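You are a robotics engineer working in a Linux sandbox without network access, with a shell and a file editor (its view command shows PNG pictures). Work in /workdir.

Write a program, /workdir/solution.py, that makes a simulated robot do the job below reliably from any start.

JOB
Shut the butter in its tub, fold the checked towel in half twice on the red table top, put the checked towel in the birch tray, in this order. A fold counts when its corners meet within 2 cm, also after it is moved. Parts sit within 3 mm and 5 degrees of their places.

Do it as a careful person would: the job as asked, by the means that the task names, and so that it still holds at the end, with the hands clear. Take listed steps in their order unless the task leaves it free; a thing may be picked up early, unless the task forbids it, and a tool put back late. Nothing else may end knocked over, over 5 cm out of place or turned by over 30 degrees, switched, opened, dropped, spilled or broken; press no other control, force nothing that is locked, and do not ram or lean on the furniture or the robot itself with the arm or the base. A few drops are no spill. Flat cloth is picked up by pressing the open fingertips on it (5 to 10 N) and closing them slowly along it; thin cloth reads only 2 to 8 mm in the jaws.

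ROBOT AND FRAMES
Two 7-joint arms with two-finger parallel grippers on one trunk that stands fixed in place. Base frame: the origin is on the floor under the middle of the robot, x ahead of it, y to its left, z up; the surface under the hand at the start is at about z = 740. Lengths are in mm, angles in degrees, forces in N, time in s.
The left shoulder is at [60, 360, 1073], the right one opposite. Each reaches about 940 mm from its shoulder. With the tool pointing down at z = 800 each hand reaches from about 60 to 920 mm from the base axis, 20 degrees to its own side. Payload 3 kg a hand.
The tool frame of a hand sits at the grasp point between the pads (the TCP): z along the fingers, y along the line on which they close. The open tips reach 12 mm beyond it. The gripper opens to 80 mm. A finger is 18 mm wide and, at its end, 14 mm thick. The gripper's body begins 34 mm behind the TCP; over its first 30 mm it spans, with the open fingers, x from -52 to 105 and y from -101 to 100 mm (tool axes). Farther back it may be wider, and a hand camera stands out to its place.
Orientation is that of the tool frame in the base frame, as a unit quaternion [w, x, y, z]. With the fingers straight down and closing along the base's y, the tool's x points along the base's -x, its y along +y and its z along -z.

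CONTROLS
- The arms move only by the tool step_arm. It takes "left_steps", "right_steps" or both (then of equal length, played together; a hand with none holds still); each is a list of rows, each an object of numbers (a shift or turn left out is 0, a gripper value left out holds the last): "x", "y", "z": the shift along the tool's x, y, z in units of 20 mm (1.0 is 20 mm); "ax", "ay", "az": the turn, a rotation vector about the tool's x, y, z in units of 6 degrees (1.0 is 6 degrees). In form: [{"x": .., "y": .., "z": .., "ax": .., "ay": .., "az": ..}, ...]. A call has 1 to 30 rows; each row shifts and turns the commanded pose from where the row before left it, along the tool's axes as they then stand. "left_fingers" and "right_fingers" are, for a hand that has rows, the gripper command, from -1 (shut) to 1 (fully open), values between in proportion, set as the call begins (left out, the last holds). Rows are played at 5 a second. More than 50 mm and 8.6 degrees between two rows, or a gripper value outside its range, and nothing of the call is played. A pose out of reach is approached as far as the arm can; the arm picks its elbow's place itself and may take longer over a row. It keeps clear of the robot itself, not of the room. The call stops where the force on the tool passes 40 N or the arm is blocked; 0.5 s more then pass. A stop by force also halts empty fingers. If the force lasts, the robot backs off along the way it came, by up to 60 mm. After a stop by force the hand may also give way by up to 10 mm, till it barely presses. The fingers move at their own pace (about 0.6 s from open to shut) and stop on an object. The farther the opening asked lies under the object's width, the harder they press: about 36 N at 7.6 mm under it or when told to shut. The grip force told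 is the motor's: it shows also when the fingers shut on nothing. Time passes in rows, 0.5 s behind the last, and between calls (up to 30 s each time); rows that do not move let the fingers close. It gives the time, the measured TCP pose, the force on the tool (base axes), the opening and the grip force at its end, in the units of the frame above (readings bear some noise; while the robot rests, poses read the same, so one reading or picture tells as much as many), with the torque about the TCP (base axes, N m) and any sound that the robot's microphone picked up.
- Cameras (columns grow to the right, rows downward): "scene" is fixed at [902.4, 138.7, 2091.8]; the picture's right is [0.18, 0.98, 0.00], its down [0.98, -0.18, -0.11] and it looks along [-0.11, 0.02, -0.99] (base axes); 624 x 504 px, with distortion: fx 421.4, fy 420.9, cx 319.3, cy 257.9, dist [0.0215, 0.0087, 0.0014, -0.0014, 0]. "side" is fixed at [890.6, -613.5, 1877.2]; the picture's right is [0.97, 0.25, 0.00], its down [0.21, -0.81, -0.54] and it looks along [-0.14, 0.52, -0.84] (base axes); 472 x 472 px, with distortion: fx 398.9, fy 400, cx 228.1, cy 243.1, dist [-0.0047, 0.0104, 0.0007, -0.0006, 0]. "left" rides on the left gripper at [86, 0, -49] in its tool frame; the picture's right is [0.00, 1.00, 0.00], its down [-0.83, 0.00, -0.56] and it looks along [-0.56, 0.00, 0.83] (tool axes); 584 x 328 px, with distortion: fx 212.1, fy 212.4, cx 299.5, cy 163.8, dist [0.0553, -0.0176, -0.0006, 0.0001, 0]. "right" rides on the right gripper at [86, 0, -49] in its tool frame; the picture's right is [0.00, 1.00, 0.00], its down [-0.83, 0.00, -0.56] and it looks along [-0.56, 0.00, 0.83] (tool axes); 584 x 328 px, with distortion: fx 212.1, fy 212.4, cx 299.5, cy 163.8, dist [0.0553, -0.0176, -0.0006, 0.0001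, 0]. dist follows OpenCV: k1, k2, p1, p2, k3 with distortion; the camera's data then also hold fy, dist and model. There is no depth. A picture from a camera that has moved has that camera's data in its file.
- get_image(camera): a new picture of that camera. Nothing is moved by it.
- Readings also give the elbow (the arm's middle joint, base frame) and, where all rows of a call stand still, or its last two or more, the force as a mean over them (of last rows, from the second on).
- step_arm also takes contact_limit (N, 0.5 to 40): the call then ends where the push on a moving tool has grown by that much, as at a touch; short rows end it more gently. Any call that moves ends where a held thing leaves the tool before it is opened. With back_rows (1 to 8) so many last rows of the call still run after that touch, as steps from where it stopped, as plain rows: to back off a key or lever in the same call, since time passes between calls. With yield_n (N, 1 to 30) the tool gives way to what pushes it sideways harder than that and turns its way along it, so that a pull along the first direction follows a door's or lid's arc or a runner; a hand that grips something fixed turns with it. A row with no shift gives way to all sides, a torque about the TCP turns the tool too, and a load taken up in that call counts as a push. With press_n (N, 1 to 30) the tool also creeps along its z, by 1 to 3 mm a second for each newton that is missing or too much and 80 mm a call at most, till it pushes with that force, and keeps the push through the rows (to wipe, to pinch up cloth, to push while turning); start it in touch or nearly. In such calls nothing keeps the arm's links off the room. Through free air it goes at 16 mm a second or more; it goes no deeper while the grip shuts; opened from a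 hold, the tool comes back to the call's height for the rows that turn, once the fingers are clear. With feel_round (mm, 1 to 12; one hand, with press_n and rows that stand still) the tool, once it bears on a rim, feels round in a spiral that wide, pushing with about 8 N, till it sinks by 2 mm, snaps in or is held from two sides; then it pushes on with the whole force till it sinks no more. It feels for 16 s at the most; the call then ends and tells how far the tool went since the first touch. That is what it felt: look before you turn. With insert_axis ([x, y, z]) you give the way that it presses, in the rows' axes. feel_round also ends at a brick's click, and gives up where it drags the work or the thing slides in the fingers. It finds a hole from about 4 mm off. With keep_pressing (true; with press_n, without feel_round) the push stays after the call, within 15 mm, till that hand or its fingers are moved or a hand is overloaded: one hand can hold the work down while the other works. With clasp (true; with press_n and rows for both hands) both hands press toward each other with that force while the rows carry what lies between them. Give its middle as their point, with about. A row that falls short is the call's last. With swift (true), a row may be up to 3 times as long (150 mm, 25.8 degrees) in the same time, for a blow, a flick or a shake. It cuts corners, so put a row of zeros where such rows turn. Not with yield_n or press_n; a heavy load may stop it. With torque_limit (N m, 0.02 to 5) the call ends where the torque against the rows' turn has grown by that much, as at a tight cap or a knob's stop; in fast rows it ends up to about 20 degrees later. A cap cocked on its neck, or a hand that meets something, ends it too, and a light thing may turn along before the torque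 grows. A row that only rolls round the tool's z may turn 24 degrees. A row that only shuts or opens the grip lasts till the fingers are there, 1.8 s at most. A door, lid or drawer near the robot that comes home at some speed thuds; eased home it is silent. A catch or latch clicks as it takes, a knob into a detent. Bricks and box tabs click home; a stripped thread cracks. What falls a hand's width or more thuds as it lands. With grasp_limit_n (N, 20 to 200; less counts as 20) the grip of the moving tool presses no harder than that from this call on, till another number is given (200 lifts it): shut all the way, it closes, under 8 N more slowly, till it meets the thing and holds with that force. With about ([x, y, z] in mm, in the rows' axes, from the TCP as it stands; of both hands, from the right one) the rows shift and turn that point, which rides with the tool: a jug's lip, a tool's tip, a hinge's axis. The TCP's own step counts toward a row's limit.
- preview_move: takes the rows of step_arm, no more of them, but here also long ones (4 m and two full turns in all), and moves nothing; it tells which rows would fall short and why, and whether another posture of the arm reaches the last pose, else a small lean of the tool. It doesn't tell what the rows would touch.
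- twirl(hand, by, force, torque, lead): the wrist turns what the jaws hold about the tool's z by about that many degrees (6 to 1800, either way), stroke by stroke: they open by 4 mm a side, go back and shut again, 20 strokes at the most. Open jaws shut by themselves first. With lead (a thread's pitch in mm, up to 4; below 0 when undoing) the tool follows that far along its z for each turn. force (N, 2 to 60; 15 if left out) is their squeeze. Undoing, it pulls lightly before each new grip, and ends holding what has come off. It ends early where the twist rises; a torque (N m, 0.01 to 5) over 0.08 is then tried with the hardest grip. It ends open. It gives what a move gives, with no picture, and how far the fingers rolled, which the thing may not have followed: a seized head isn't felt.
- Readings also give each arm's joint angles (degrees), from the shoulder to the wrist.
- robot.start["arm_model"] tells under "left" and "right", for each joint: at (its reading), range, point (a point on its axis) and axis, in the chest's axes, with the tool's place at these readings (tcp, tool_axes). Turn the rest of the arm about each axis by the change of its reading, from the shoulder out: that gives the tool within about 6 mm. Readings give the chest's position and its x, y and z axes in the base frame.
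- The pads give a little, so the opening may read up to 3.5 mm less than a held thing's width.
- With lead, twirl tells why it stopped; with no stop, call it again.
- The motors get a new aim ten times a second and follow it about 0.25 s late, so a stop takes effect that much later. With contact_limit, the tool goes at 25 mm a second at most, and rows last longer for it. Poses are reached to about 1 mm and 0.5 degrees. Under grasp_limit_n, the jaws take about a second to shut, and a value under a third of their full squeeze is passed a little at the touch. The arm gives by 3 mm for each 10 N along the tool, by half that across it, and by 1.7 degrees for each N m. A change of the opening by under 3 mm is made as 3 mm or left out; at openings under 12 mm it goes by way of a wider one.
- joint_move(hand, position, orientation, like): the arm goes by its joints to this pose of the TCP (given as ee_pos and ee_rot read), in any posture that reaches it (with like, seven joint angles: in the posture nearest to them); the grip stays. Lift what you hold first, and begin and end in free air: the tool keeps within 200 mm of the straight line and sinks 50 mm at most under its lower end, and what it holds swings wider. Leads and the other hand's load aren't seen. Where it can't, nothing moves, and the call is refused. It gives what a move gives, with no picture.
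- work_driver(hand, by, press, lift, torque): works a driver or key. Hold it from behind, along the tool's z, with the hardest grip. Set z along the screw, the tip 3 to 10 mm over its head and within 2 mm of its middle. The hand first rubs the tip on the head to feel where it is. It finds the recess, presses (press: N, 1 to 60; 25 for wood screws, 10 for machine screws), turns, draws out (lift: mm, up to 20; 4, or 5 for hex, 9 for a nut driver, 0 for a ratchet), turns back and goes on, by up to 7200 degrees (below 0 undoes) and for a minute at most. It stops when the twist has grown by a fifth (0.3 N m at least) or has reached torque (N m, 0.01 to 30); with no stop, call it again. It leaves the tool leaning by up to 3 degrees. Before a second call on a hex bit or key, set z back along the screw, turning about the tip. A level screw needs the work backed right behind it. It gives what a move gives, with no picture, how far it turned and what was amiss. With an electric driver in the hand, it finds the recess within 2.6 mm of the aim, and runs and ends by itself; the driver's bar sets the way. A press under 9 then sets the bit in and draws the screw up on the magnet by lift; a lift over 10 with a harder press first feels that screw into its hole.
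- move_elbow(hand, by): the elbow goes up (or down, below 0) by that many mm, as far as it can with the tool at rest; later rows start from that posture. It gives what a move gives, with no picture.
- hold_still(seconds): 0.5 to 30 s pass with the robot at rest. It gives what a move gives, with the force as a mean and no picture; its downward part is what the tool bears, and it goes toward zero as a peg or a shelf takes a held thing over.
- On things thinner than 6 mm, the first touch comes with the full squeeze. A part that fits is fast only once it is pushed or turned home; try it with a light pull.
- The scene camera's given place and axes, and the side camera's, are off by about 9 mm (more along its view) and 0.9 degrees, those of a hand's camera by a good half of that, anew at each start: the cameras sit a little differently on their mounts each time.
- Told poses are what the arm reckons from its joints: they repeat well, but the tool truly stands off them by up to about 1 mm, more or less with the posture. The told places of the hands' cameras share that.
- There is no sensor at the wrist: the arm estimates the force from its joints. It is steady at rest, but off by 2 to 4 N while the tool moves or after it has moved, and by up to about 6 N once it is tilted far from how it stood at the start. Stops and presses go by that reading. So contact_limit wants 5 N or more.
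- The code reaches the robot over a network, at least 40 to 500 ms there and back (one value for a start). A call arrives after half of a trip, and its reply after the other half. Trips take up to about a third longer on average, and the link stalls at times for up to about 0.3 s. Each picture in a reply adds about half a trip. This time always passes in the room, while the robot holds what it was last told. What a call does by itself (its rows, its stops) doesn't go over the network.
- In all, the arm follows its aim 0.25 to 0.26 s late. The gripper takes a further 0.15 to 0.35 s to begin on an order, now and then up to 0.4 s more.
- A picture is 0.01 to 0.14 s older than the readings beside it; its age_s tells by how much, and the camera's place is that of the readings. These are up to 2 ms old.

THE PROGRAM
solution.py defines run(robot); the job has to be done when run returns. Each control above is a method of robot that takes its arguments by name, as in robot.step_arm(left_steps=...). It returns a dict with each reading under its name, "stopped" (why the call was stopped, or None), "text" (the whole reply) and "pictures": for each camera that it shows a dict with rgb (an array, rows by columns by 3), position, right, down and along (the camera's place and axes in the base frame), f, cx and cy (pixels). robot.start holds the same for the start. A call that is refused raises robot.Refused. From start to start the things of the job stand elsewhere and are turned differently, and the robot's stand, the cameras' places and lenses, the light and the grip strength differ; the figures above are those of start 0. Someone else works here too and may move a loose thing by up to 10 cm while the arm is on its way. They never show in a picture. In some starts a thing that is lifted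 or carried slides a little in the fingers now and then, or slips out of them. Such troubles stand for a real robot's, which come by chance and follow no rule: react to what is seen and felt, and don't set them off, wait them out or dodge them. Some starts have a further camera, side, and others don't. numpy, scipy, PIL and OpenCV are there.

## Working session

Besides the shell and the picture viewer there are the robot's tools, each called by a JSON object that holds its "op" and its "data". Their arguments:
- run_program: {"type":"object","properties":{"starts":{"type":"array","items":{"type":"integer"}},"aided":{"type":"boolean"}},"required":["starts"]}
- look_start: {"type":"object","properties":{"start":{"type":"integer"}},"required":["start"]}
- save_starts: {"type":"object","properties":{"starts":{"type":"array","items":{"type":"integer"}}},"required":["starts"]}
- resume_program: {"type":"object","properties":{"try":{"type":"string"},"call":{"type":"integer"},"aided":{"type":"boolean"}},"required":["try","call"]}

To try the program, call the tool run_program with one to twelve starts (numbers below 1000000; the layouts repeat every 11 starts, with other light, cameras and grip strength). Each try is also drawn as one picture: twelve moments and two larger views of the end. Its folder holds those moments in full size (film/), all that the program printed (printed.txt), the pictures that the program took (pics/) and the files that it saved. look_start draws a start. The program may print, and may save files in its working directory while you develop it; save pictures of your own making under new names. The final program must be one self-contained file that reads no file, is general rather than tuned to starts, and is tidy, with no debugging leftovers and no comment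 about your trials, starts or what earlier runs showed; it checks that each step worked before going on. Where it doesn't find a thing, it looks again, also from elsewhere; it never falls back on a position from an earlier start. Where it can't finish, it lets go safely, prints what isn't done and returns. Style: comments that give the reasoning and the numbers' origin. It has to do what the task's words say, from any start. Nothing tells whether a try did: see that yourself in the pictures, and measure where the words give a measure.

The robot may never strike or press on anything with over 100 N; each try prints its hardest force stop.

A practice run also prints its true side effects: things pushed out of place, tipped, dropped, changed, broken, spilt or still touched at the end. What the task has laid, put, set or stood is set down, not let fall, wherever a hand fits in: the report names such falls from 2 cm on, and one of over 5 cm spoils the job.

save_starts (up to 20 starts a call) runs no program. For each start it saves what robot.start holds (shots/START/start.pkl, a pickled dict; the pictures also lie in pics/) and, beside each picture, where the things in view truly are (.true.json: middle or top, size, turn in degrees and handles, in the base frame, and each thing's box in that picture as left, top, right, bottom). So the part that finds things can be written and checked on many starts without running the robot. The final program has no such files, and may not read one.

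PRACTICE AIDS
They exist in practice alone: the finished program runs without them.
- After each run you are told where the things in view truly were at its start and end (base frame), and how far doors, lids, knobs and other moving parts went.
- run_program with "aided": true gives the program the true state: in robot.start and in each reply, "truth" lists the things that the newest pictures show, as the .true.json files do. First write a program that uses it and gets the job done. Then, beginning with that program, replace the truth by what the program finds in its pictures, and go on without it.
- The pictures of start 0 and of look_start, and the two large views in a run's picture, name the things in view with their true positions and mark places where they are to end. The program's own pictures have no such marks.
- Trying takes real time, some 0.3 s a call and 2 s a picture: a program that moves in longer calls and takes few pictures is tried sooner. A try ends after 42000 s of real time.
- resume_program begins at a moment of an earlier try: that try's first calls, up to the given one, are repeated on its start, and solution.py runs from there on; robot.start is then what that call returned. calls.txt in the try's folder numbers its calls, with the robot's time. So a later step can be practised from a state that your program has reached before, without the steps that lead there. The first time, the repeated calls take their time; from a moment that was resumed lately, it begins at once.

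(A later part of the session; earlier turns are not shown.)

{"op": "run_program", "data": {"starts": [8,107,16,6,10,3], "aided": true}}

```text
start 8: the program ran to its end; ended at 274 s after 203 calls; force stops 0; side effects: none; picture: runs/044_start8/film.png
truly, at the start (base frame, mm): butter tub middle [862.0, 368.0, 770.0], turned -68.0 degrees; fluted butter pat middle [590.0, 306.0, 766.0], turned -119.0 degrees; butter tub lid middle [729.0, 362.0, 759.0], turned -79.0 degrees; checked towel middle [780.0, -5.0, 742.0], its own corners [[631.0, -233.0, 741.0], [929.0, -232.0, 741.0], [933.0, 224.0, 741.0], [625.0, 224.0, 741.0]], 98% lying open; red table top top [820.0, -55.0, 740.0], turned -90.0 degrees; birch tray top [692.0, -371.0, 745.0], turned -87.0 degrees; round butter board middle [590.0, 306.0, 744.0], turned -119.0 degrees; birch tray middle [692.0, -371.0, 754.0], turned -87.0 degrees
truly, at the end (base frame, mm): butter tub middle [862.0, 367.0, 770.0], turned -68.0 degrees; fluted butter pat middle [863.0, 366.0, 770.0], turned -118.0 degrees; butter tub lid middle [862.0, 367.0, 812.0], turned -82.0 degrees; checked towel middle [780.0, -5.0, 742.0], its own corners [[631.0, -233.0, 741.0], [929.0, -232.0, 741.0], [933.0, 224.0, 741.0], [625.0, 224.0, 741.0]], 98% lying open; red table top top [820.0, -55.0, 740.0], turned -90.0 degrees; birch tray top [692.0, -371.0, 745.0], turned -87.0 degrees; birch tray middle [692.0, -371.0, 754.0], turned -87.0 degrees; round butter board middle [590.0, 306.0, 744.0], turned -119.0 degrees

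start 107: the program ran to its end; ended at 303 s after 204 calls; force stops 0; side effects: none; picture: runs/044_start107/film.png
truly, at the start (base frame, mm): butter tub middle [862.0, 368.0, 770.0], turned -68.0 degrees; fluted butter pat middle [590.0, 306.0, 766.0], turned -119.0 degrees; butter tub lid middle [729.0, 362.0, 759.0], turned -79.0 degrees; checked towel middle [780.0, -5.0, 742.0], its own corners [[631.0, -233.0, 741.0], [929.0, -232.0, 741.0], [933.0, 224.0, 741.0], [625.0, 224.0, 741.0]], 98% lying open; red table top top [820.0, -55.0, 740.0], turned -90.0 degrees; birch tray top [692.0, -371.0, 745.0], turned -87.0 degrees; round butter board middle [590.0, 306.0, 744.0], turned -119.0 degrees; birch tray middle [692.0, -371.0, 754.0], turned -87.0 degrees
truly, at the end (base frame, mm): butter tub middle [861.0, 369.0, 770.0], turned -68.0 degrees; fluted butter pat middle [861.0, 369.0, 770.0], turned -117.0 degrees; butter tub lid middle [862.0, 369.0, 812.0], turned -88.0 degrees; checked towel middle [780.0, -5.0, 742.0], its own corners [[631.0, -233.0, 741.0], [929.0, -232.0, 741.0], [933.0, 224.0, 741.0], [625.0, 224.0, 741.0]], 98% lying open; red table top top [820.0, -55.0, 740.0], turned -90.0 degrees; birch tray top [692.0, -371.0, 745.0], turned -87.0 degrees; birch tray middle [692.0, -371.0, 754.0], turned -87.0 degrees; round butter board middle [590.0, 306.0, 744.0], turned -119.0 degrees

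start 16: the program ran to its end; ended at 272 s after 188 calls; force stops 0; side effects: none; picture: runs/044_start16/film.png
truly, at the start (base frame, mm): butter tub middle [843.0, 362.0, 770.0], turned -118.0 degrees; fluted butter pat middle [591.0, 373.0, 766.0], turned -88.0 degrees; butter tub lid middle [710.0, 330.0, 759.0], turned -90.0 degrees; checked towel middle [780.0, -5.0, 742.0], its own corners [[631.0, -233.0, 741.0], [929.0, -232.0, 741.0], [933.0, 224.0, 741.0], [625.0, 224.0, 741.0]], 98% lying open; red table top top [820.0, -55.0, 740.0], turned -90.0 degrees; birch tray top [699.0, -407.0, 745.0], turned -93.0 degrees; round butter board middle [591.0, 373.0, 744.0], turned -88.0 degrees; birch tray middle [699.0, -407.0, 754.0], turned -93.0 degrees
truly, at the end (base frame, mm): butter tub middle [844.0, 357.0, 770.0], turned -119.0 degrees; fluted butter pat middle [842.0, 357.0, 770.0], turned -89.0 degrees; butter tub lid middle [844.0, 357.0, 811.0], turned -92.0 degrees; checked towel middle [780.0, -5.0, 742.0], its own corners [[631.0, -233.0, 741.0], [929.0, -232.0, 741.0], [933.0, 224.0, 741.0], [625.0, 224.0, 741.0]], 98% lying open; red table top top [820.0, -55.0, 740.0], turned -90.0 degrees; birch tray top [699.0, -407.0, 745.0], turned -93.0 degrees; round butter board middle [591.0, 373.0, 744.0], turned -88.0 degrees; birch tray middle [699.0, -407.0, 754.0], turned -93.0 degrees

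start 6: the program ran to its end; ended at 349 s after 239 calls; force stops 0; side effects: none; picture: runs/044_start6/film.png
truly, at the start (base frame, mm): butter tub middle [865.0, 340.0, 770.0], turned -80.0 degrees; fluted butter pat middle [592.0, 327.0, 766.0], turned -82.0 degrees; butter tub lid middle [707.0, 294.0, 759.0], turned -96.0 degrees; checked towel middle [780.0, -5.0, 742.0], its own corners [[631.0, -233.0, 741.0], [929.0, -232.0, 741.0], [933.0, 224.0, 741.0], [625.0, 224.0, 741.0]], 98% lying open; red table top top [820.0, -55.0, 740.0], turned -90.0 degrees; birch tray top [736.0, -360.0, 745.0], turned -92.0 degrees; round butter board middle [592.0, 327.0, 744.0], turned -82.0 degrees
truly, at the end (base frame, mm): butter tub middle [866.0, 338.0, 770.0], turned -80.0 degrees; fluted butter pat middle [865.0, 338.0, 770.0], turned -82.0 degrees; butter tub lid middle [866.0, 337.0, 812.0], turned -98.0 degrees; checked towel middle [780.0, -5.0, 742.0], its own corners [[631.0, -233.0, 741.0], [929.0, -232.0, 741.0], [933.0, 224.0, 741.0], [625.0, 224.0, 741.0]], 98% lying open; red table top top [820.0, -55.0, 740.0], turned -90.0 degrees; birch tray top [736.0, -360.0, 745.0], turned -92.0 degrees; birch tray middle [736.0, -360.0, 754.0], turned -92.0 degrees; round butter board middle [592.0, 327.0, 744.0], turned -82.0 degrees

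start 10: the program ran to its end; ended at 282 s after 206 calls; force stops 0; side effects: none; picture: runs/044_start10/film.png
truly, at the start (base frame, mm): butter tub middle [851.0, 370.0, 770.0], turned -109.0 degrees; fluted butter pat middle [590.0, 354.0, 766.0], turned -101.0 degrees; butter tub lid middle [724.0, 372.0, 759.0], turned -87.0 degrees; checked towel middle [780.0, -5.0, 742.0], its own corners [[631.0, -233.0, 741.0], [929.0, -232.0, 741.0], [933.0, 224.0, 741.0], [625.0, 224.0, 741.0]], 98% lying open; red table top top [820.0, -55.0, 740.0], turned -90.0 degrees; birch tray top [769.0, -416.0, 745.0], turned -88.0 degrees; round butter board middle [590.0, 354.0, 744.0], turned -101.0 degrees; birch tray middle [769.0, -416.0, 754.0], turned -88.0 degrees
truly, at the end (base frame, mm): butter tub middle [851.0, 372.0, 770.0], turned -110.0 degrees; fluted butter pat middle [851.0, 370.0, 770.0], turned -102.0 degrees; butter tub lid middle [851.0, 372.0, 811.0], turned -89.0 degrees; checked towel middle [780.0, -5.0, 742.0], its own corners [[631.0, -233.0, 741.0], [929.0, -232.0, 741.0], [933.0, 224.0, 741.0], [625.0, 224.0, 741.0]], 98% lying open; red table top top [820.0, -55.0, 740.0], turned -90.0 degrees; birch tray top [769.0, -416.0, 745.0], turned -88.0 degrees; round butter board middle [590.0, 354.0, 744.0], turned -101.0 degrees; birch tray middle [769.0, -416.0, 754.0], turned -88.0 degrees

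start 3: the program ran to its end; ended at 307 s after 212 calls; force stops 0; side effects: none; picture: runs/044_start3/film.png
truly, at the start (base frame, mm): butter tub middle [850.0, 339.0, 770.0], turned -54.0 degrees; fluted butter pat middle [592.0, 304.0, 766.0], turned -72.0 degrees; butter tub lid middle [711.0, 342.0, 759.0], turned -90.0 degrees; checked towel middle [780.0, -5.0, 742.0], its own corners [[631.0, -233.0, 741.0], [929.0, -232.0, 741.0], [933.0, 224.0, 741.0], [625.0, 224.0, 741.0]], 98% lying open; red table top top [820.0, -55.0, 740.0], turned -90.0 degrees; birch tray top [765.0, -398.0, 745.0], turned -99.0 degrees; round butter board middle [592.0, 304.0, 744.0], turned -72.0 degrees; birch tray middle [765.0, -398.0, 754.0], turned -99.0 degrees
truly, at the end (base frame, mm): butter tub middle [850.0, 343.0, 770.0], turned -54.0 degrees; fluted butter pat middle [851.0, 341.0, 770.0], turned -72.0 degrees; butter tub lid middle [850.0, 343.0, 811.0], turned -97.0 degrees; checked towel middle [780.0, -5.0, 742.0], its own corners [[631.0, -233.0, 741.0], [929.0, -232.0, 741.0], [933.0, 224.0, 741.0], [625.0, 224.0, 741.0]], 98% lying open; red table top top [820.0, -55.0, 740.0], turned -90.0 degrees; birch tray top [765.0, -398.0, 745.0], turned -99.0 degrees; round butter board middle [592.0, 304.0, 744.0], turned -72.0 degrees; birch tray middle [765.0, -398.0, 754.0], turned -99.0 degrees
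```

```bash
cd /workdir; for s in 8 107 16 6 10 3; do echo -n "$s: "; grep -E "PRINT|FAILED|DROP|close_on" runs/044_start$s/log.txt | sed -E 's/^\[([0-9]+) [0-9]+s\] (PRINT )?(Setback: )?//' | grep -v "on purpose" | cut -c1-42 | tr '\n' ';'; echo; done; cat dev/p[1-4].py > solution.py; python3 -m py_compile solution.py; awk 'length > 100' solution.py; python3 -m pyflakes solution.py 2>&1 | head; grep -n "open(\|pickle\|truth" solution.py; sed -n 1,40p solution.py; rm -rf dev_044; cp -r dev dev_044; cp solution.py dev/final_b.py; df -h /workdir | tail -1
```

```text
8: close_on_butter 43.5 0.9;Done: put the butter;DROP [2.5 8.2];DROP [ -8.4 -12.3];DROP [10.7 -7.6];Done: shut [354.  361.4  52.5] [354.  361.;
107: close_on_butter 42.8 2.2;Done: put the butter;DROP [ -2.5 -14.7];DROP [-12.4  -5.6];DROP [  4.3 -10.1];Done: shut [353.  367.   52.5] [352.  367.;
16: close_on_butter 43.3 1.2;Done: put the butter;DROP [10.3 -4.1];DROP [ 2.4 13.2];DROP [-15.6   8. ];Done: shut [335.8 352.1  51.9] [335.8 352.;
6: the butter isn't between the fingers.;close_on_butter 42.6 2.2;Done: put the butter;DROP [  3.2 -10.7];DROP [10.1  5.1];DROP [-12.9  -6.3];Done: shut [356.4 332.3  52.6] [356.4 333.;
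10: close_on_butter 43.4 1.9;Done: put the butter;DROP [-14.9   4.2];DROP [8.5 6.5];DROP [  9.2 -14.4];Done: shut [343.1 368.9  52.1] [343.1 368.;
3: close_on_butter 43.4 1.5;Done: put the butter;DROP [-3.4  7.6];DROP [-8.3 -6.1];DROP [17.7  1. ];Done: shut [338.5 343.5  51.8] [338.5 343.;
python3.13: No module named pyflakes
"""Shut the butter in its tub, fold the checked towel twice and lay it in the birch tray.

Lengths are in mm and angles in degrees. Once the table is measured, all places are in its
frame: x runs away from the robot from the near edge, y to the left, z up from the top.
A hand's pose is (place of the fingertips, tool axes).

The towel is never pinched off the top, because a pinch lifts only the upper layers of a
folded one. It is slid till a strip stands over the near edge, and taken there by its faces.
"""
from collections import namedtuple

import cv2
import numpy as np
from scipy.ndimage import uniform_filter1d
from scipy.optimize import least_squares
from scipy.spatial.transform import Rotation

# The robot, from its description.
HANDS = ('left', 'right')
SIDE = {'left': 1, 'right': -1}
TABLE_HEIGHT = 740.0
TIP = 12.0                                  # the fingertips lie this far beyond the TCP
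CAMERA = np.array([86.0, 0.0, -49.0 - TIP])  # a hand's camera, from its fingertips
SHOULDER = np.array([60.0, 360.0, 1073.0])
MOUNT_PLAY = np.array([5, 5, 5, 0.5, 0.5, 0.5])  # how far off a hand camera sits, mm and degrees
WRIST_BACK, WRIST_ASIDE = 219.0, 88.0        # the wrist's middle, from the fingertips
STRETCH = 705.0  # shoulder to wrist; at 719 the elbow is straight, and may lock the wrong way
USUAL_POSTURE = [0, 0, 0, 120, 0, 60, 0]     # elbow up and wrist straight, as the arms begin
DOWN = np.diag([-1.0, 1.0, -1.0])           # fingers down, camera on the robot's side
UP = np.array([0.0, 0.0, 1.0])

# The things, measured in pictures. A round thing is known by the circles that show as edges:
# (radius, height over its foot, half, step). The half is the one turned to the camera, the
# other one, or both; the step says whether the brighter side lies inside or outside, and
# PLAIN that no edge may show there. `face` is (radius, height) of a ring of its own colour,
# and `sure` the edge score from which it counts as seen: about half of a clear view's.
NEAR, FAR, BOTH = 1, -1, 0
INSIDE, OUTSIDE, PLAIN = 1, -1, 0
Shape = namedtuple('Shape', 'name colour sure face circles')
TUB = Shape('tub', 'wood', 0.3, (44, 60),  # the rim, then two dark hoops
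/dev/vda        252G  9.1G   73G  12% /
```

{"op": "run_program", "data": {"starts": [112,113,114,115,116,117,118,119,120,121,122,123]}}

```text
start 112: the program ran to its end; ended at 349 s after 233 calls; force stops 0; side effects: none; picture: runs/045_start112/film.png
truly, at the start (base frame, mm): butter tub middle [848.0, 311.0, 770.0], turned -70.0 degrees; fluted butter pat middle [583.0, 322.0, 766.0], turned -89.0 degrees; butter tub lid middle [713.0, 372.0, 759.0], turned -81.0 degrees; checked towel middle [780.0, -5.0, 742.0], its own corners [[631.0, -233.0, 741.0], [929.0, -232.0, 741.0], [933.0, 224.0, 741.0], [625.0, 224.0, 741.0]], 98% lying open; red table top top [820.0, -55.0, 740.0], turned -90.0 degrees; birch tray top [711.0, -382.0, 745.0], turned -92.0 degrees; round butter board middle [583.0, 322.0, 744.0], turned -89.0 degrees
truly, at the end (base frame, mm): butter tub middle [849.0, 312.0, 770.0], turned -69.0 degrees; fluted butter pat middle [849.0, 313.0, 770.0], turned -89.0 degrees; butter tub lid middle [849.0, 312.0, 812.0], turned -81.0 degrees; checked towel middle [705.0, -385.0, 748.0], its own corners [[593.0, -460.0, 748.0], [592.0, -465.0, 746.0], [601.0, -456.0, 751.0], [599.0, -458.0, 749.0]], 28% lying open; red table top top [820.0, -55.0, 740.0], turned -90.0 degrees; birch tray top [711.0, -382.0, 745.0], turned -92.0 degrees; round butter board middle [583.0, 322.0, 744.0], turned -89.0 degrees; birch tray middle [711.0, -382.0, 754.0], turned -92.0 degrees
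Done: put the butter in the tub.
Done: shut the tub.
Done: fold the towel once.
Done: fold it again.
Done: put it in the tray.

start 113: the program ran to its end; ended at 409 s after 232 calls; force stops 0; side effects: none; picture: runs/045_start113/film.png
truly, at the start (base frame, mm): butter tub middle [850.0, 339.0, 770.0], turned -54.0 degrees; fluted butter pat middle [592.0, 304.0, 766.0], turned -72.0 degrees; butter tub lid middle [711.0, 342.0, 759.0], turned -90.0 degrees; checked towel middle [780.0, -5.0, 742.0], its own corners [[631.0, -233.0, 741.0], [929.0, -232.0, 741.0], [933.0, 224.0, 741.0], [625.0, 224.0, 741.0]], 98% lying open; red table top top [820.0, -55.0, 740.0], turned -90.0 degrees; birch tray top [765.0, -398.0, 745.0], turned -99.0 degrees; round butter board middle [592.0, 304.0, 744.0], turned -72.0 degrees
truly, at the end (base frame, mm): butter tub middle [850.0, 338.0, 770.0], turned -55.0 degrees; fluted butter pat middle [849.0, 337.0, 770.0], turned -73.0 degrees; butter tub lid middle [850.0, 338.0, 812.0], turned -90.0 degrees; checked towel middle [760.0, -397.0, 748.0], its own corners [[642.0, -461.0, 748.0], [639.0, -462.0, 746.0], [651.0, -462.0, 751.0], [648.0, -462.0, 749.0]], 26% lying open; red table top top [820.0, -55.0, 740.0], turned -90.0 degrees; birch tray top [765.0, -398.0, 745.0], turned -99.0 degrees; round butter board middle [592.0, 304.0, 744.0], turned -72.0 degrees; birch tray middle [765.0, -398.0, 754.0], turned -99.0 degrees
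Done: put the butter in the tub.
Done: shut the tub.
Done: fold the towel once.
Done: fold it again.
Done: put it in the tray.

start 114: the program ran to its end; ended at 372 s after 253 calls; force stops 0; side effects: none; picture: runs/045_start114/film.png
truly, at the start (base frame, mm): butter tub middle [853.0, 336.0, 770.0], turned -69.0 degrees; fluted butter pat middle [583.0, 374.0, 766.0], turned -94.0 degrees; butter tub lid middle [711.0, 365.0, 759.0], turned -83.0 degrees; checked towel middle [780.0, -5.0, 742.0], its own corners [[631.0, -233.0, 741.0], [929.0, -232.0, 741.0], [933.0, 224.0, 741.0], [625.0, 224.0, 741.0]], 98% lying open; red table top top [820.0, -55.0, 740.0], turned -90.0 degrees; birch tray top [728.0, -390.0, 745.0], turned -76.0 degrees; round butter board middle [583.0, 374.0, 744.0], turned -94.0 degrees; birch tray middle [728.0, -390.0, 754.0], turned -76.0 degrees
truly, at the end (base frame, mm): butter tub middle [853.0, 335.0, 770.0], turned -68.0 degrees; fluted butter pat middle [852.0, 335.0, 770.0], turned -93.0 degrees; butter tub lid middle [853.0, 335.0, 812.0], turned -82.0 degrees; checked towel middle [723.0, -395.0, 748.0], its own corners [[637.0, -497.0, 748.0], [637.0, -499.0, 746.0], [642.0, -493.0, 751.0], [638.0, -495.0, 749.0]], 27% lying open; red table top top [820.0, -55.0, 740.0], turned -90.0 degrees; birch tray top [728.0, -390.0, 745.0], turned -76.0 degrees; round butter board middle [583.0, 374.0, 744.0], turned -94.0 degrees; birch tray middle [728.0, -390.0, 754.0], turned -76.0 degrees
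Done: put the butter in the tub.
Setback: the lid slipped out of the fingers.
Done: shut the tub.
Done: fold the towel once.
Done: fold it again.
Done: put it in the tray.

start 115: the program ran to its end; ended at 388 s after 251 calls; force stops 0; side effects: none; picture: runs/045_start115/film.png
truly, at the start (base frame, mm): butter tub middle [843.0, 362.0, 770.0], turned -118.0 degrees; fluted butter pat middle [591.0, 373.0, 766.0], turned -88.0 degrees; butter tub lid middle [710.0, 330.0, 759.0], turned -90.0 degrees; checked towel middle [780.0, -5.0, 742.0], its own corners [[631.0, -233.0, 741.0], [929.0, -232.0, 741.0], [933.0, 224.0, 741.0], [625.0, 224.0, 741.0]], 98% lying open; red table top top [820.0, -55.0, 740.0], turned -90.0 degrees; birch tray top [699.0, -407.0, 745.0], turned -93.0 degrees; birch tray middle [699.0, -407.0, 754.0], turned -93.0 degrees; round butter board middle [591.0, 373.0, 744.0], turned -88.0 degrees
truly, at the end (base frame, mm): butter tub middle [843.0, 364.0, 770.0], turned -119.0 degrees; fluted butter pat middle [842.0, 364.0, 770.0], turned -89.0 degrees; butter tub lid middle [843.0, 364.0, 812.0], turned -93.0 degrees; checked towel middle [690.0, -408.0, 748.0], its own corners [[578.0, -482.0, 748.0], [577.0, -484.0, 746.0], [588.0, -481.0, 751.0], [583.0, -481.0, 749.0]], 28% lying open; red table top top [820.0, -55.0, 740.0], turned -90.0 degrees; birch tray top [699.0, -407.0, 745.0], turned -93.0 degrees; round butter board middle [591.0, 373.0, 744.0], turned -88.0 degrees; birch tray middle [699.0, -407.0, 754.0], turned -93.0 degrees
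Done: put the butter in the tub.
Setback: the lid isn't between the fingers.
Done: shut the tub.
Done: fold the towel once.
Done: fold it again.
Done: put it in the tray.

start 116: the program ran to its end; ended at 350 s after 239 calls; force stops 0; side effects: none; picture: runs/045_start116/film.png
truly, at the start (base frame, mm): butter tub middle [865.0, 340.0, 770.0], turned -80.0 degrees; fluted butter pat middle [592.0, 327.0, 766.0], turned -82.0 degrees; butter tub lid middle [707.0, 294.0, 759.0], turned -96.0 degrees; checked towel middle [780.0, -5.0, 742.0], its own corners [[631.0, -233.0, 741.0], [929.0, -232.0, 741.0], [933.0, 224.0, 741.0], [625.0, 224.0, 741.0]], 98% lying open; red table top top [820.0, -55.0, 740.0], turned -90.0 degrees; birch tray top [736.0, -360.0, 745.0], turned -92.0 degrees; birch tray middle [736.0, -360.0, 754.0], turned -92.0 degrees
truly, at the end (base frame, mm): butter tub middle [863.0, 342.0, 770.0], turned -80.0 degrees; fluted butter pat middle [863.0, 342.0, 770.0], turned -82.0 degrees; butter tub lid middle [864.0, 342.0, 812.0], turned -96.0 degrees; checked towel middle [731.0, -360.0, 748.0], its own corners [[621.0, -433.0, 748.0], [622.0, -439.0, 746.0], [628.0, -437.0, 750.0], [623.0, -438.0, 748.0]], 26% lying open; red table top top [820.0, -55.0, 740.0], turned -90.0 degrees; birch tray top [736.0, -360.0, 745.0], turned -92.0 degrees; round butter board middle [592.0, 327.0, 744.0], turned -82.0 degrees; birch tray middle [736.0, -360.0, 754.0], turned -92.0 degrees
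Done: put the butter in the tub.
Done: shut the tub.
Done: fold the towel once.
Done: fold it again.
Done: put it in the tray.

start 117: the program ran to its end; ended at 376 s after 235 calls; force stops 0; side effects: none; picture: runs/045_start117/film.png
truly, at the start (base frame, mm): butter tub middle [840.0, 325.0, 770.0], turned -83.0 degrees; fluted butter pat middle [571.0, 274.0, 766.0], turned -89.0 degrees; butter tub lid middle [688.0, 344.0, 759.0], turned -103.0 degrees; checked towel middle [780.0, -5.0, 742.0], its own corners [[631.0, -233.0, 741.0], [929.0, -232.0, 741.0], [933.0, 224.0, 741.0], [625.0, 224.0, 741.0]], 98% lying open; red table top top [820.0, -55.0, 740.0], turned -90.0 degrees; birch tray top [740.0, -403.0, 745.0], turned -84.0 degrees; round butter board middle [571.0, 274.0, 744.0], turned -89.0 degrees; birch tray middle [740.0, -403.0, 754.0], turned -84.0 degrees
truly, at the end (base frame, mm): butter tub middle [839.0, 326.0, 770.0], turned -84.0 degrees; fluted butter pat middle [838.0, 326.0, 770.0], turned -89.0 degrees; butter tub lid middle [840.0, 326.0, 812.0], turned -103.0 degrees; checked towel middle [734.0, -408.0, 748.0], its own corners [[636.0, -500.0, 748.0], [637.0, -504.0, 746.0], [643.0, -494.0, 751.0], [640.0, -495.0, 749.0]], 27% lying open; red table top top [820.0, -55.0, 740.0], turned -90.0 degrees; birch tray top [740.0, -403.0, 745.0], turned -84.0 degrees; round butter board middle [571.0, 274.0, 744.0], turned -89.0 degrees; birch tray middle [740.0, -403.0, 754.0], turned -84.0 degrees
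Done: put the butter in the tub.
Done: shut the tub.
Done: fold the towel once.
Done: fold it again.
Done: put it in the tray.

start 118: the program ran to its end; ended at 438 s after 233 calls; force stops 0; side effects: none; picture: runs/045_start118/film.png
truly, at the start (base frame, mm): butter tub middle [862.0, 368.0, 770.0], turned -68.0 degrees; fluted butter pat middle [590.0, 306.0, 766.0], turned -119.0 degrees; butter tub lid middle [729.0, 362.0, 759.0], turned -79.0 degrees; checked towel middle [780.0, -5.0, 742.0], its own corners [[631.0, -233.0, 741.0], [929.0, -232.0, 741.0], [933.0, 224.0, 741.0], [625.0, 224.0, 741.0]], 98% lying open; red table top top [820.0, -55.0, 740.0], turned -90.0 degrees; birch tray top [692.0, -371.0, 745.0], turned -87.0 degrees; round butter board middle [590.0, 306.0, 744.0], turned -119.0 degrees; birch tray middle [692.0, -371.0, 754.0], turned -87.0 degrees
truly, at the end (base frame, mm): butter tub middle [861.0, 368.0, 770.0], turned -67.0 degrees; fluted butter pat middle [862.0, 369.0, 770.0], turned -118.0 degrees; butter tub lid middle [862.0, 368.0, 812.0], turned -79.0 degrees; checked towel middle [692.0, -374.0, 748.0], its own corners [[591.0, -458.0, 748.0], [591.0, -461.0, 746.0], [595.0, -459.0, 751.0], [590.0, -459.0, 749.0]], 26% lying open; red table top top [820.0, -55.0, 740.0], turned -90.0 degrees; birch tray top [692.0, -371.0, 745.0], turned -87.0 degrees; round butter board middle [590.0, 306.0, 744.0], turned -119.0 degrees; birch tray middle [692.0, -371.0, 754.0], turned -87.0 degrees
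Done: put the butter in the tub.
Done: shut the tub.
Done: fold the towel once.
Done: fold it again.
Done: put it in the tray.

start 119: the program ran to its end; ended at 401 s after 255 calls; force stops 0; side effects: none; picture: runs/045_start119/film.png
truly, at the start (base frame, mm): butter tub middle [830.0, 351.0, 770.0], turned -97.0 degrees; fluted butter pat middle [599.0, 314.0, 766.0], turned -98.0 degrees; butter tub lid middle [710.0, 330.0, 759.0], turned -90.0 degrees; checked towel middle [780.0, -5.0, 742.0], its own corners [[631.0, -233.0, 741.0], [929.0, -232.0, 741.0], [933.0, 224.0, 741.0], [625.0, 224.0, 741.0]], 98% lying open; red table top top [820.0, -55.0, 740.0], turned -90.0 degrees; birch tray top [769.0, -420.0, 745.0], turned -89.0 degrees; round butter board middle [599.0, 314.0, 744.0], turned -98.0 degrees
truly, at the end (base frame, mm): butter tub middle [829.0, 350.0, 770.0], turned -96.0 degrees; fluted butter pat middle [827.0, 350.0, 770.0], turned -97.0 degrees; butter tub lid middle [829.0, 350.0, 812.0], turned -91.0 degrees; checked towel middle [766.0, -423.0, 748.0], its own corners [[661.0, -504.0, 748.0], [660.0, -507.0, 746.0], [666.0, -502.0, 751.0], [662.0, -502.0, 749.0]], 27% lying open; red table top top [820.0, -55.0, 740.0], turned -90.0 degrees; birch tray top [769.0, -420.0, 745.0], turned -89.0 degrees; round butter board middle [599.0, 314.0, 744.0], turned -98.0 degrees; birch tray middle [769.0, -420.0, 754.0], turned -89.0 degrees
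Done: put the butter in the tub.
Setback: the lid isn't between the fingers.
Done: shut the tub.
Done: fold the towel once.
Done: fold it again.
Done: put it in the tray.

start 120: the program ran to its end; ended at 408 s after 239 calls; force stops 0; side effects: none; picture: runs/045_start120/film.png
truly, at the start (base frame, mm): butter tub middle [851.0, 370.0, 770.0], turned -109.0 degrees; fluted butter pat middle [590.0, 354.0, 766.0], turned -101.0 degrees; butter tub lid middle [724.0, 372.0, 759.0], turned -87.0 degrees; checked towel middle [780.0, -5.0, 742.0], its own corners [[631.0, -233.0, 741.0], [929.0, -232.0, 741.0], [933.0, 224.0, 741.0], [625.0, 224.0, 741.0]], 98% lying open; red table top top [820.0, -55.0, 740.0], turned -90.0 degrees; birch tray top [769.0, -416.0, 745.0], turned -88.0 degrees
truly, at the end (base frame, mm): butter tub middle [849.0, 369.0, 770.0], turned -109.0 degrees; fluted butter pat middle [848.0, 369.0, 770.0], turned -101.0 degrees; butter tub lid middle [849.0, 369.0, 812.0], turned -87.0 degrees; checked towel middle [769.0, -419.0, 748.0], its own corners [[664.0, -499.0, 748.0], [663.0, -501.0, 746.0], [668.0, -498.0, 751.0], [664.0, -499.0, 749.0]], 26% lying open; red table top top [820.0, -55.0, 740.0], turned -90.0 degrees; birch tray top [769.0, -416.0, 745.0], turned -88.0 degrees; round butter board middle [590.0, 354.0, 744.0], turned -101.0 degrees; birch tray middle [769.0, -416.0, 754.0], turned -88.0 degrees
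Done: put the butter in the tub.
Done: shut the tub.
Done: fold the towel once.
Done: fold it again.
Done: put it in the tray.

start 121: the program ran to its end; ended at 391 s after 258 calls; force stops 0; side effects: none; picture: runs/045_start121/film.png
truly, at the start (base frame, mm): butter tub middle [840.0, 356.0, 770.0], turned -112.0 degrees; fluted butter pat middle [579.0, 287.0, 766.0], turned -77.0 degrees; butter tub lid middle [704.0, 378.0, 759.0], turned -96.0 degrees; checked towel middle [780.0, -5.0, 742.0], its own corners [[631.0, -233.0, 741.0], [929.0, -232.0, 741.0], [933.0, 224.0, 741.0], [625.0, 224.0, 741.0]], 98% lying open; red table top top [820.0, -55.0, 740.0], turned -90.0 degrees; birch tray top [799.0, -399.0, 745.0], turned -93.0 degrees; round butter board middle [579.0, 287.0, 744.0], turned -77.0 degrees; birch tray middle [799.0, -399.0, 754.0], turned -93.0 degrees
truly, at the end (base frame, mm): butter tub middle [841.0, 356.0, 770.0], turned -112.0 degrees; fluted butter pat middle [840.0, 355.0, 770.0], turned -77.0 degrees; butter tub lid middle [841.0, 356.0, 811.0], turned -97.0 degrees; checked towel middle [797.0, -401.0, 748.0], its own corners [[684.0, -471.0, 748.0], [683.0, -474.0, 746.0], [690.0, -472.0, 750.0], [686.0, -474.0, 748.0]], 26% lying open; red table top top [820.0, -55.0, 740.0], turned -90.0 degrees; birch tray top [799.0, -399.0, 745.0], turned -93.0 degrees; round butter board middle [579.0, 287.0, 744.0], turned -77.0 degrees; birch tray middle [799.0, -399.0, 754.0], turned -93.0 degrees
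Done: put the butter in the tub.
Setback: the lid isn't between the fingers.
Done: shut the tub.
Done: fold the towel once.
Done: fold it again.
Done: put it in the tray.

start 122: the program ran to its end; ended at 390 s after 268 calls; force stops 0; side effects: none; picture: runs/045_start122/film.png
truly, at the start (base frame, mm): butter tub middle [860.0, 335.0, 770.0], turned -53.0 degrees; fluted butter pat middle [580.0, 341.0, 766.0], turned -80.0 degrees; butter tub lid middle [719.0, 302.0, 759.0], turned -82.0 degrees; checked towel middle [780.0, -5.0, 742.0], its own corners [[631.0, -233.0, 741.0], [929.0, -232.0, 741.0], [933.0, 224.0, 741.0], [625.0, 224.0, 741.0]], 98% lying open; red table top top [820.0, -55.0, 740.0], turned -90.0 degrees; birch tray top [810.0, -401.0, 745.0], turned -84.0 degrees; round butter board middle [580.0, 341.0, 744.0], turned -80.0 degrees; birch tray middle [810.0, -401.0, 754.0], turned -84.0 degrees
truly, at the end (base frame, mm): butter tub middle [861.0, 339.0, 770.0], turned -54.0 degrees; fluted butter pat middle [861.0, 339.0, 770.0], turned -81.0 degrees; butter tub lid middle [861.0, 339.0, 811.0], turned -84.0 degrees; checked towel middle [809.0, -406.0, 750.0], its own corners [[704.0, -490.0, 748.0], [704.0, -494.0, 746.0], [713.0, -487.0, 751.0], [710.0, -489.0, 749.0]], 26% lying open; red table top top [820.0, -55.0, 740.0], turned -90.0 degrees; birch tray top [810.0, -401.0, 745.0], turned -84.0 degrees; round butter board middle [580.0, 341.0, 744.0], turned -80.0 degrees; birch tray middle [810.0, -401.0, 754.0], turned -84.0 degrees
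Done: put the butter in the tub.
Setback: the lid slipped out of the fingers.
Done: shut the tub.
Done: fold the towel once.
Done: fold it again.
Done: put it in the tray.

start 123: the program ran to its end; ended at 499 s after 324 calls; force stops 0; side effects: none; picture: runs/045_start123/film.png
truly, at the start (base frame, mm): butter tub middle [848.0, 311.0, 770.0], turned -70.0 degrees; fluted butter pat middle [583.0, 322.0, 766.0], turned -89.0 degrees; butter tub lid middle [713.0, 372.0, 759.0], turned -81.0 degrees; checked towel middle [780.0, -5.0, 742.0], its own corners [[631.0, -233.0, 741.0], [929.0, -232.0, 741.0], [933.0, 224.0, 741.0], [625.0, 224.0, 741.0]], 98% lying open; red table top top [820.0, -55.0, 740.0], turned -90.0 degrees; birch tray top [711.0, -382.0, 745.0], turned -92.0 degrees; round butter board middle [583.0, 322.0, 744.0], turned -89.0 degrees; birch tray middle [711.0, -382.0, 754.0], turned -92.0 degrees
truly, at the end (base frame, mm): butter tub middle [833.0, 316.0, 770.0], turned -67.0 degrees; fluted butter pat middle [832.0, 315.0, 770.0], turned -86.0 degrees; butter tub lid middle [833.0, 316.0, 812.0], turned -85.0 degrees; checked towel middle [707.0, -383.0, 748.0], its own corners [[598.0, -461.0, 748.0], [597.0, -462.0, 746.0], [603.0, -456.0, 751.0], [601.0, -458.0, 749.0]], 26% lying open; red table top top [820.0, -55.0, 740.0], turned -90.0 degrees; birch tray top [711.0, -382.0, 745.0], turned -92.0 degrees; round butter board middle [583.0, 322.0, 744.0], turned -89.0 degrees; birch tray middle [711.0, -382.0, 754.0], turned -92.0 degrees
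Done: put the butter in the tub.
Setback: the tub has been moved out of sight or reach.
Setback: the lid isn't between the fingers.
Setback: the lid slipped out of the fingers.
Done: shut the tub.
Done: fold the towel once.
Done: fold it again.
Done: put it in the tray.
```

```bash
cd /workdir && cmp solution.py dev/final_b.py && echo same && wc -l solution.py && ls runs | tail -14 && ls runs/045_start123
```

```text
same
1542 solution.py
044_start6
044_start8
045_start112
045_start113
045_start114
045_start115
045_start116
045_start117
045_start118
045_start119
045_start120
045_start121
045_start122
045_start123
calls.txt
film
film.png
pics
printed.txt
solution.py
```

```bash
cd /workdir && for s in 112 113 114 115 116 117 118 119 120 121 122 123; do echo "== $s"; cat runs/045_start$s/printed.txt | tail -15; done
```

```text
== 112
Done: put the butter in the tub.
Done: shut the tub.
Done: fold the towel once.
Done: fold it again.
Done: put it in the tray.
== 113
Done: put the butter in the tub.
Done: shut the tub.
Done: fold the towel once.
Done: fold it again.
Done: put it in the tray.
== 114
Done: put the butter in the tub.
Setback: the lid slipped out of the fingers.
Done: shut the tub.
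Done: fold the towel once.
Done: fold it again.
Done: put it in the tray.
== 115
Done: put the butter in the tub.
Setback: the lid isn't between the fingers.
Done: shut the tub.
Done: fold the towel once.
Done: fold it again.
Done: put it in the tray.
== 116
Done: put the butter in the tub.
Done: shut the tub.
Done: fold the towel once.
Done: fold it again.
Done: put it in the tray.
== 117
Done: put the butter in the tub.
Done: shut the tub.
Done: fold the towel once.
Done: fold it again.
Done: put it in the tray.
== 118
Done: put the butter in the tub.
Done: shut the tub.
Done: fold the towel once.
Done: fold it again.
Done: put it in the tray.
== 119
Done: put the butter in the tub.
Setback: the lid isn't between the fingers.
Done: shut the tub.
Done: fold the towel once.
Done: fold it again.
Done: put it in the tray.
== 120
Done: put the butter in the tub.
Done: shut the tub.
Done: fold the towel once.
Done: fold it again.
Done: put it in the tray.
== 121
Done: put the butter in the tub.
Setback: the lid isn't between the fingers.
Done: shut the tub.
Done: fold the towel once.
Done: fold it again.
Done: put it in the tray.
== 122
Done: put the butter in the tub.
Setback: the lid slipped out of the fingers.
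Done: shut the tub.
Done: fold the towel once.
Done: fold it again.
Done: put it in the tray.
== 123
Done: put the butter in the tub.
Setback: the tub has been moved out of sight or reach.
Setback: the lid isn't between the fingers.
Setback: the lid slipped out of the fingers.
Done: shut the tub.
Done: fold the towel once.
Done: fold it again.
Done: put it in the tray.
```

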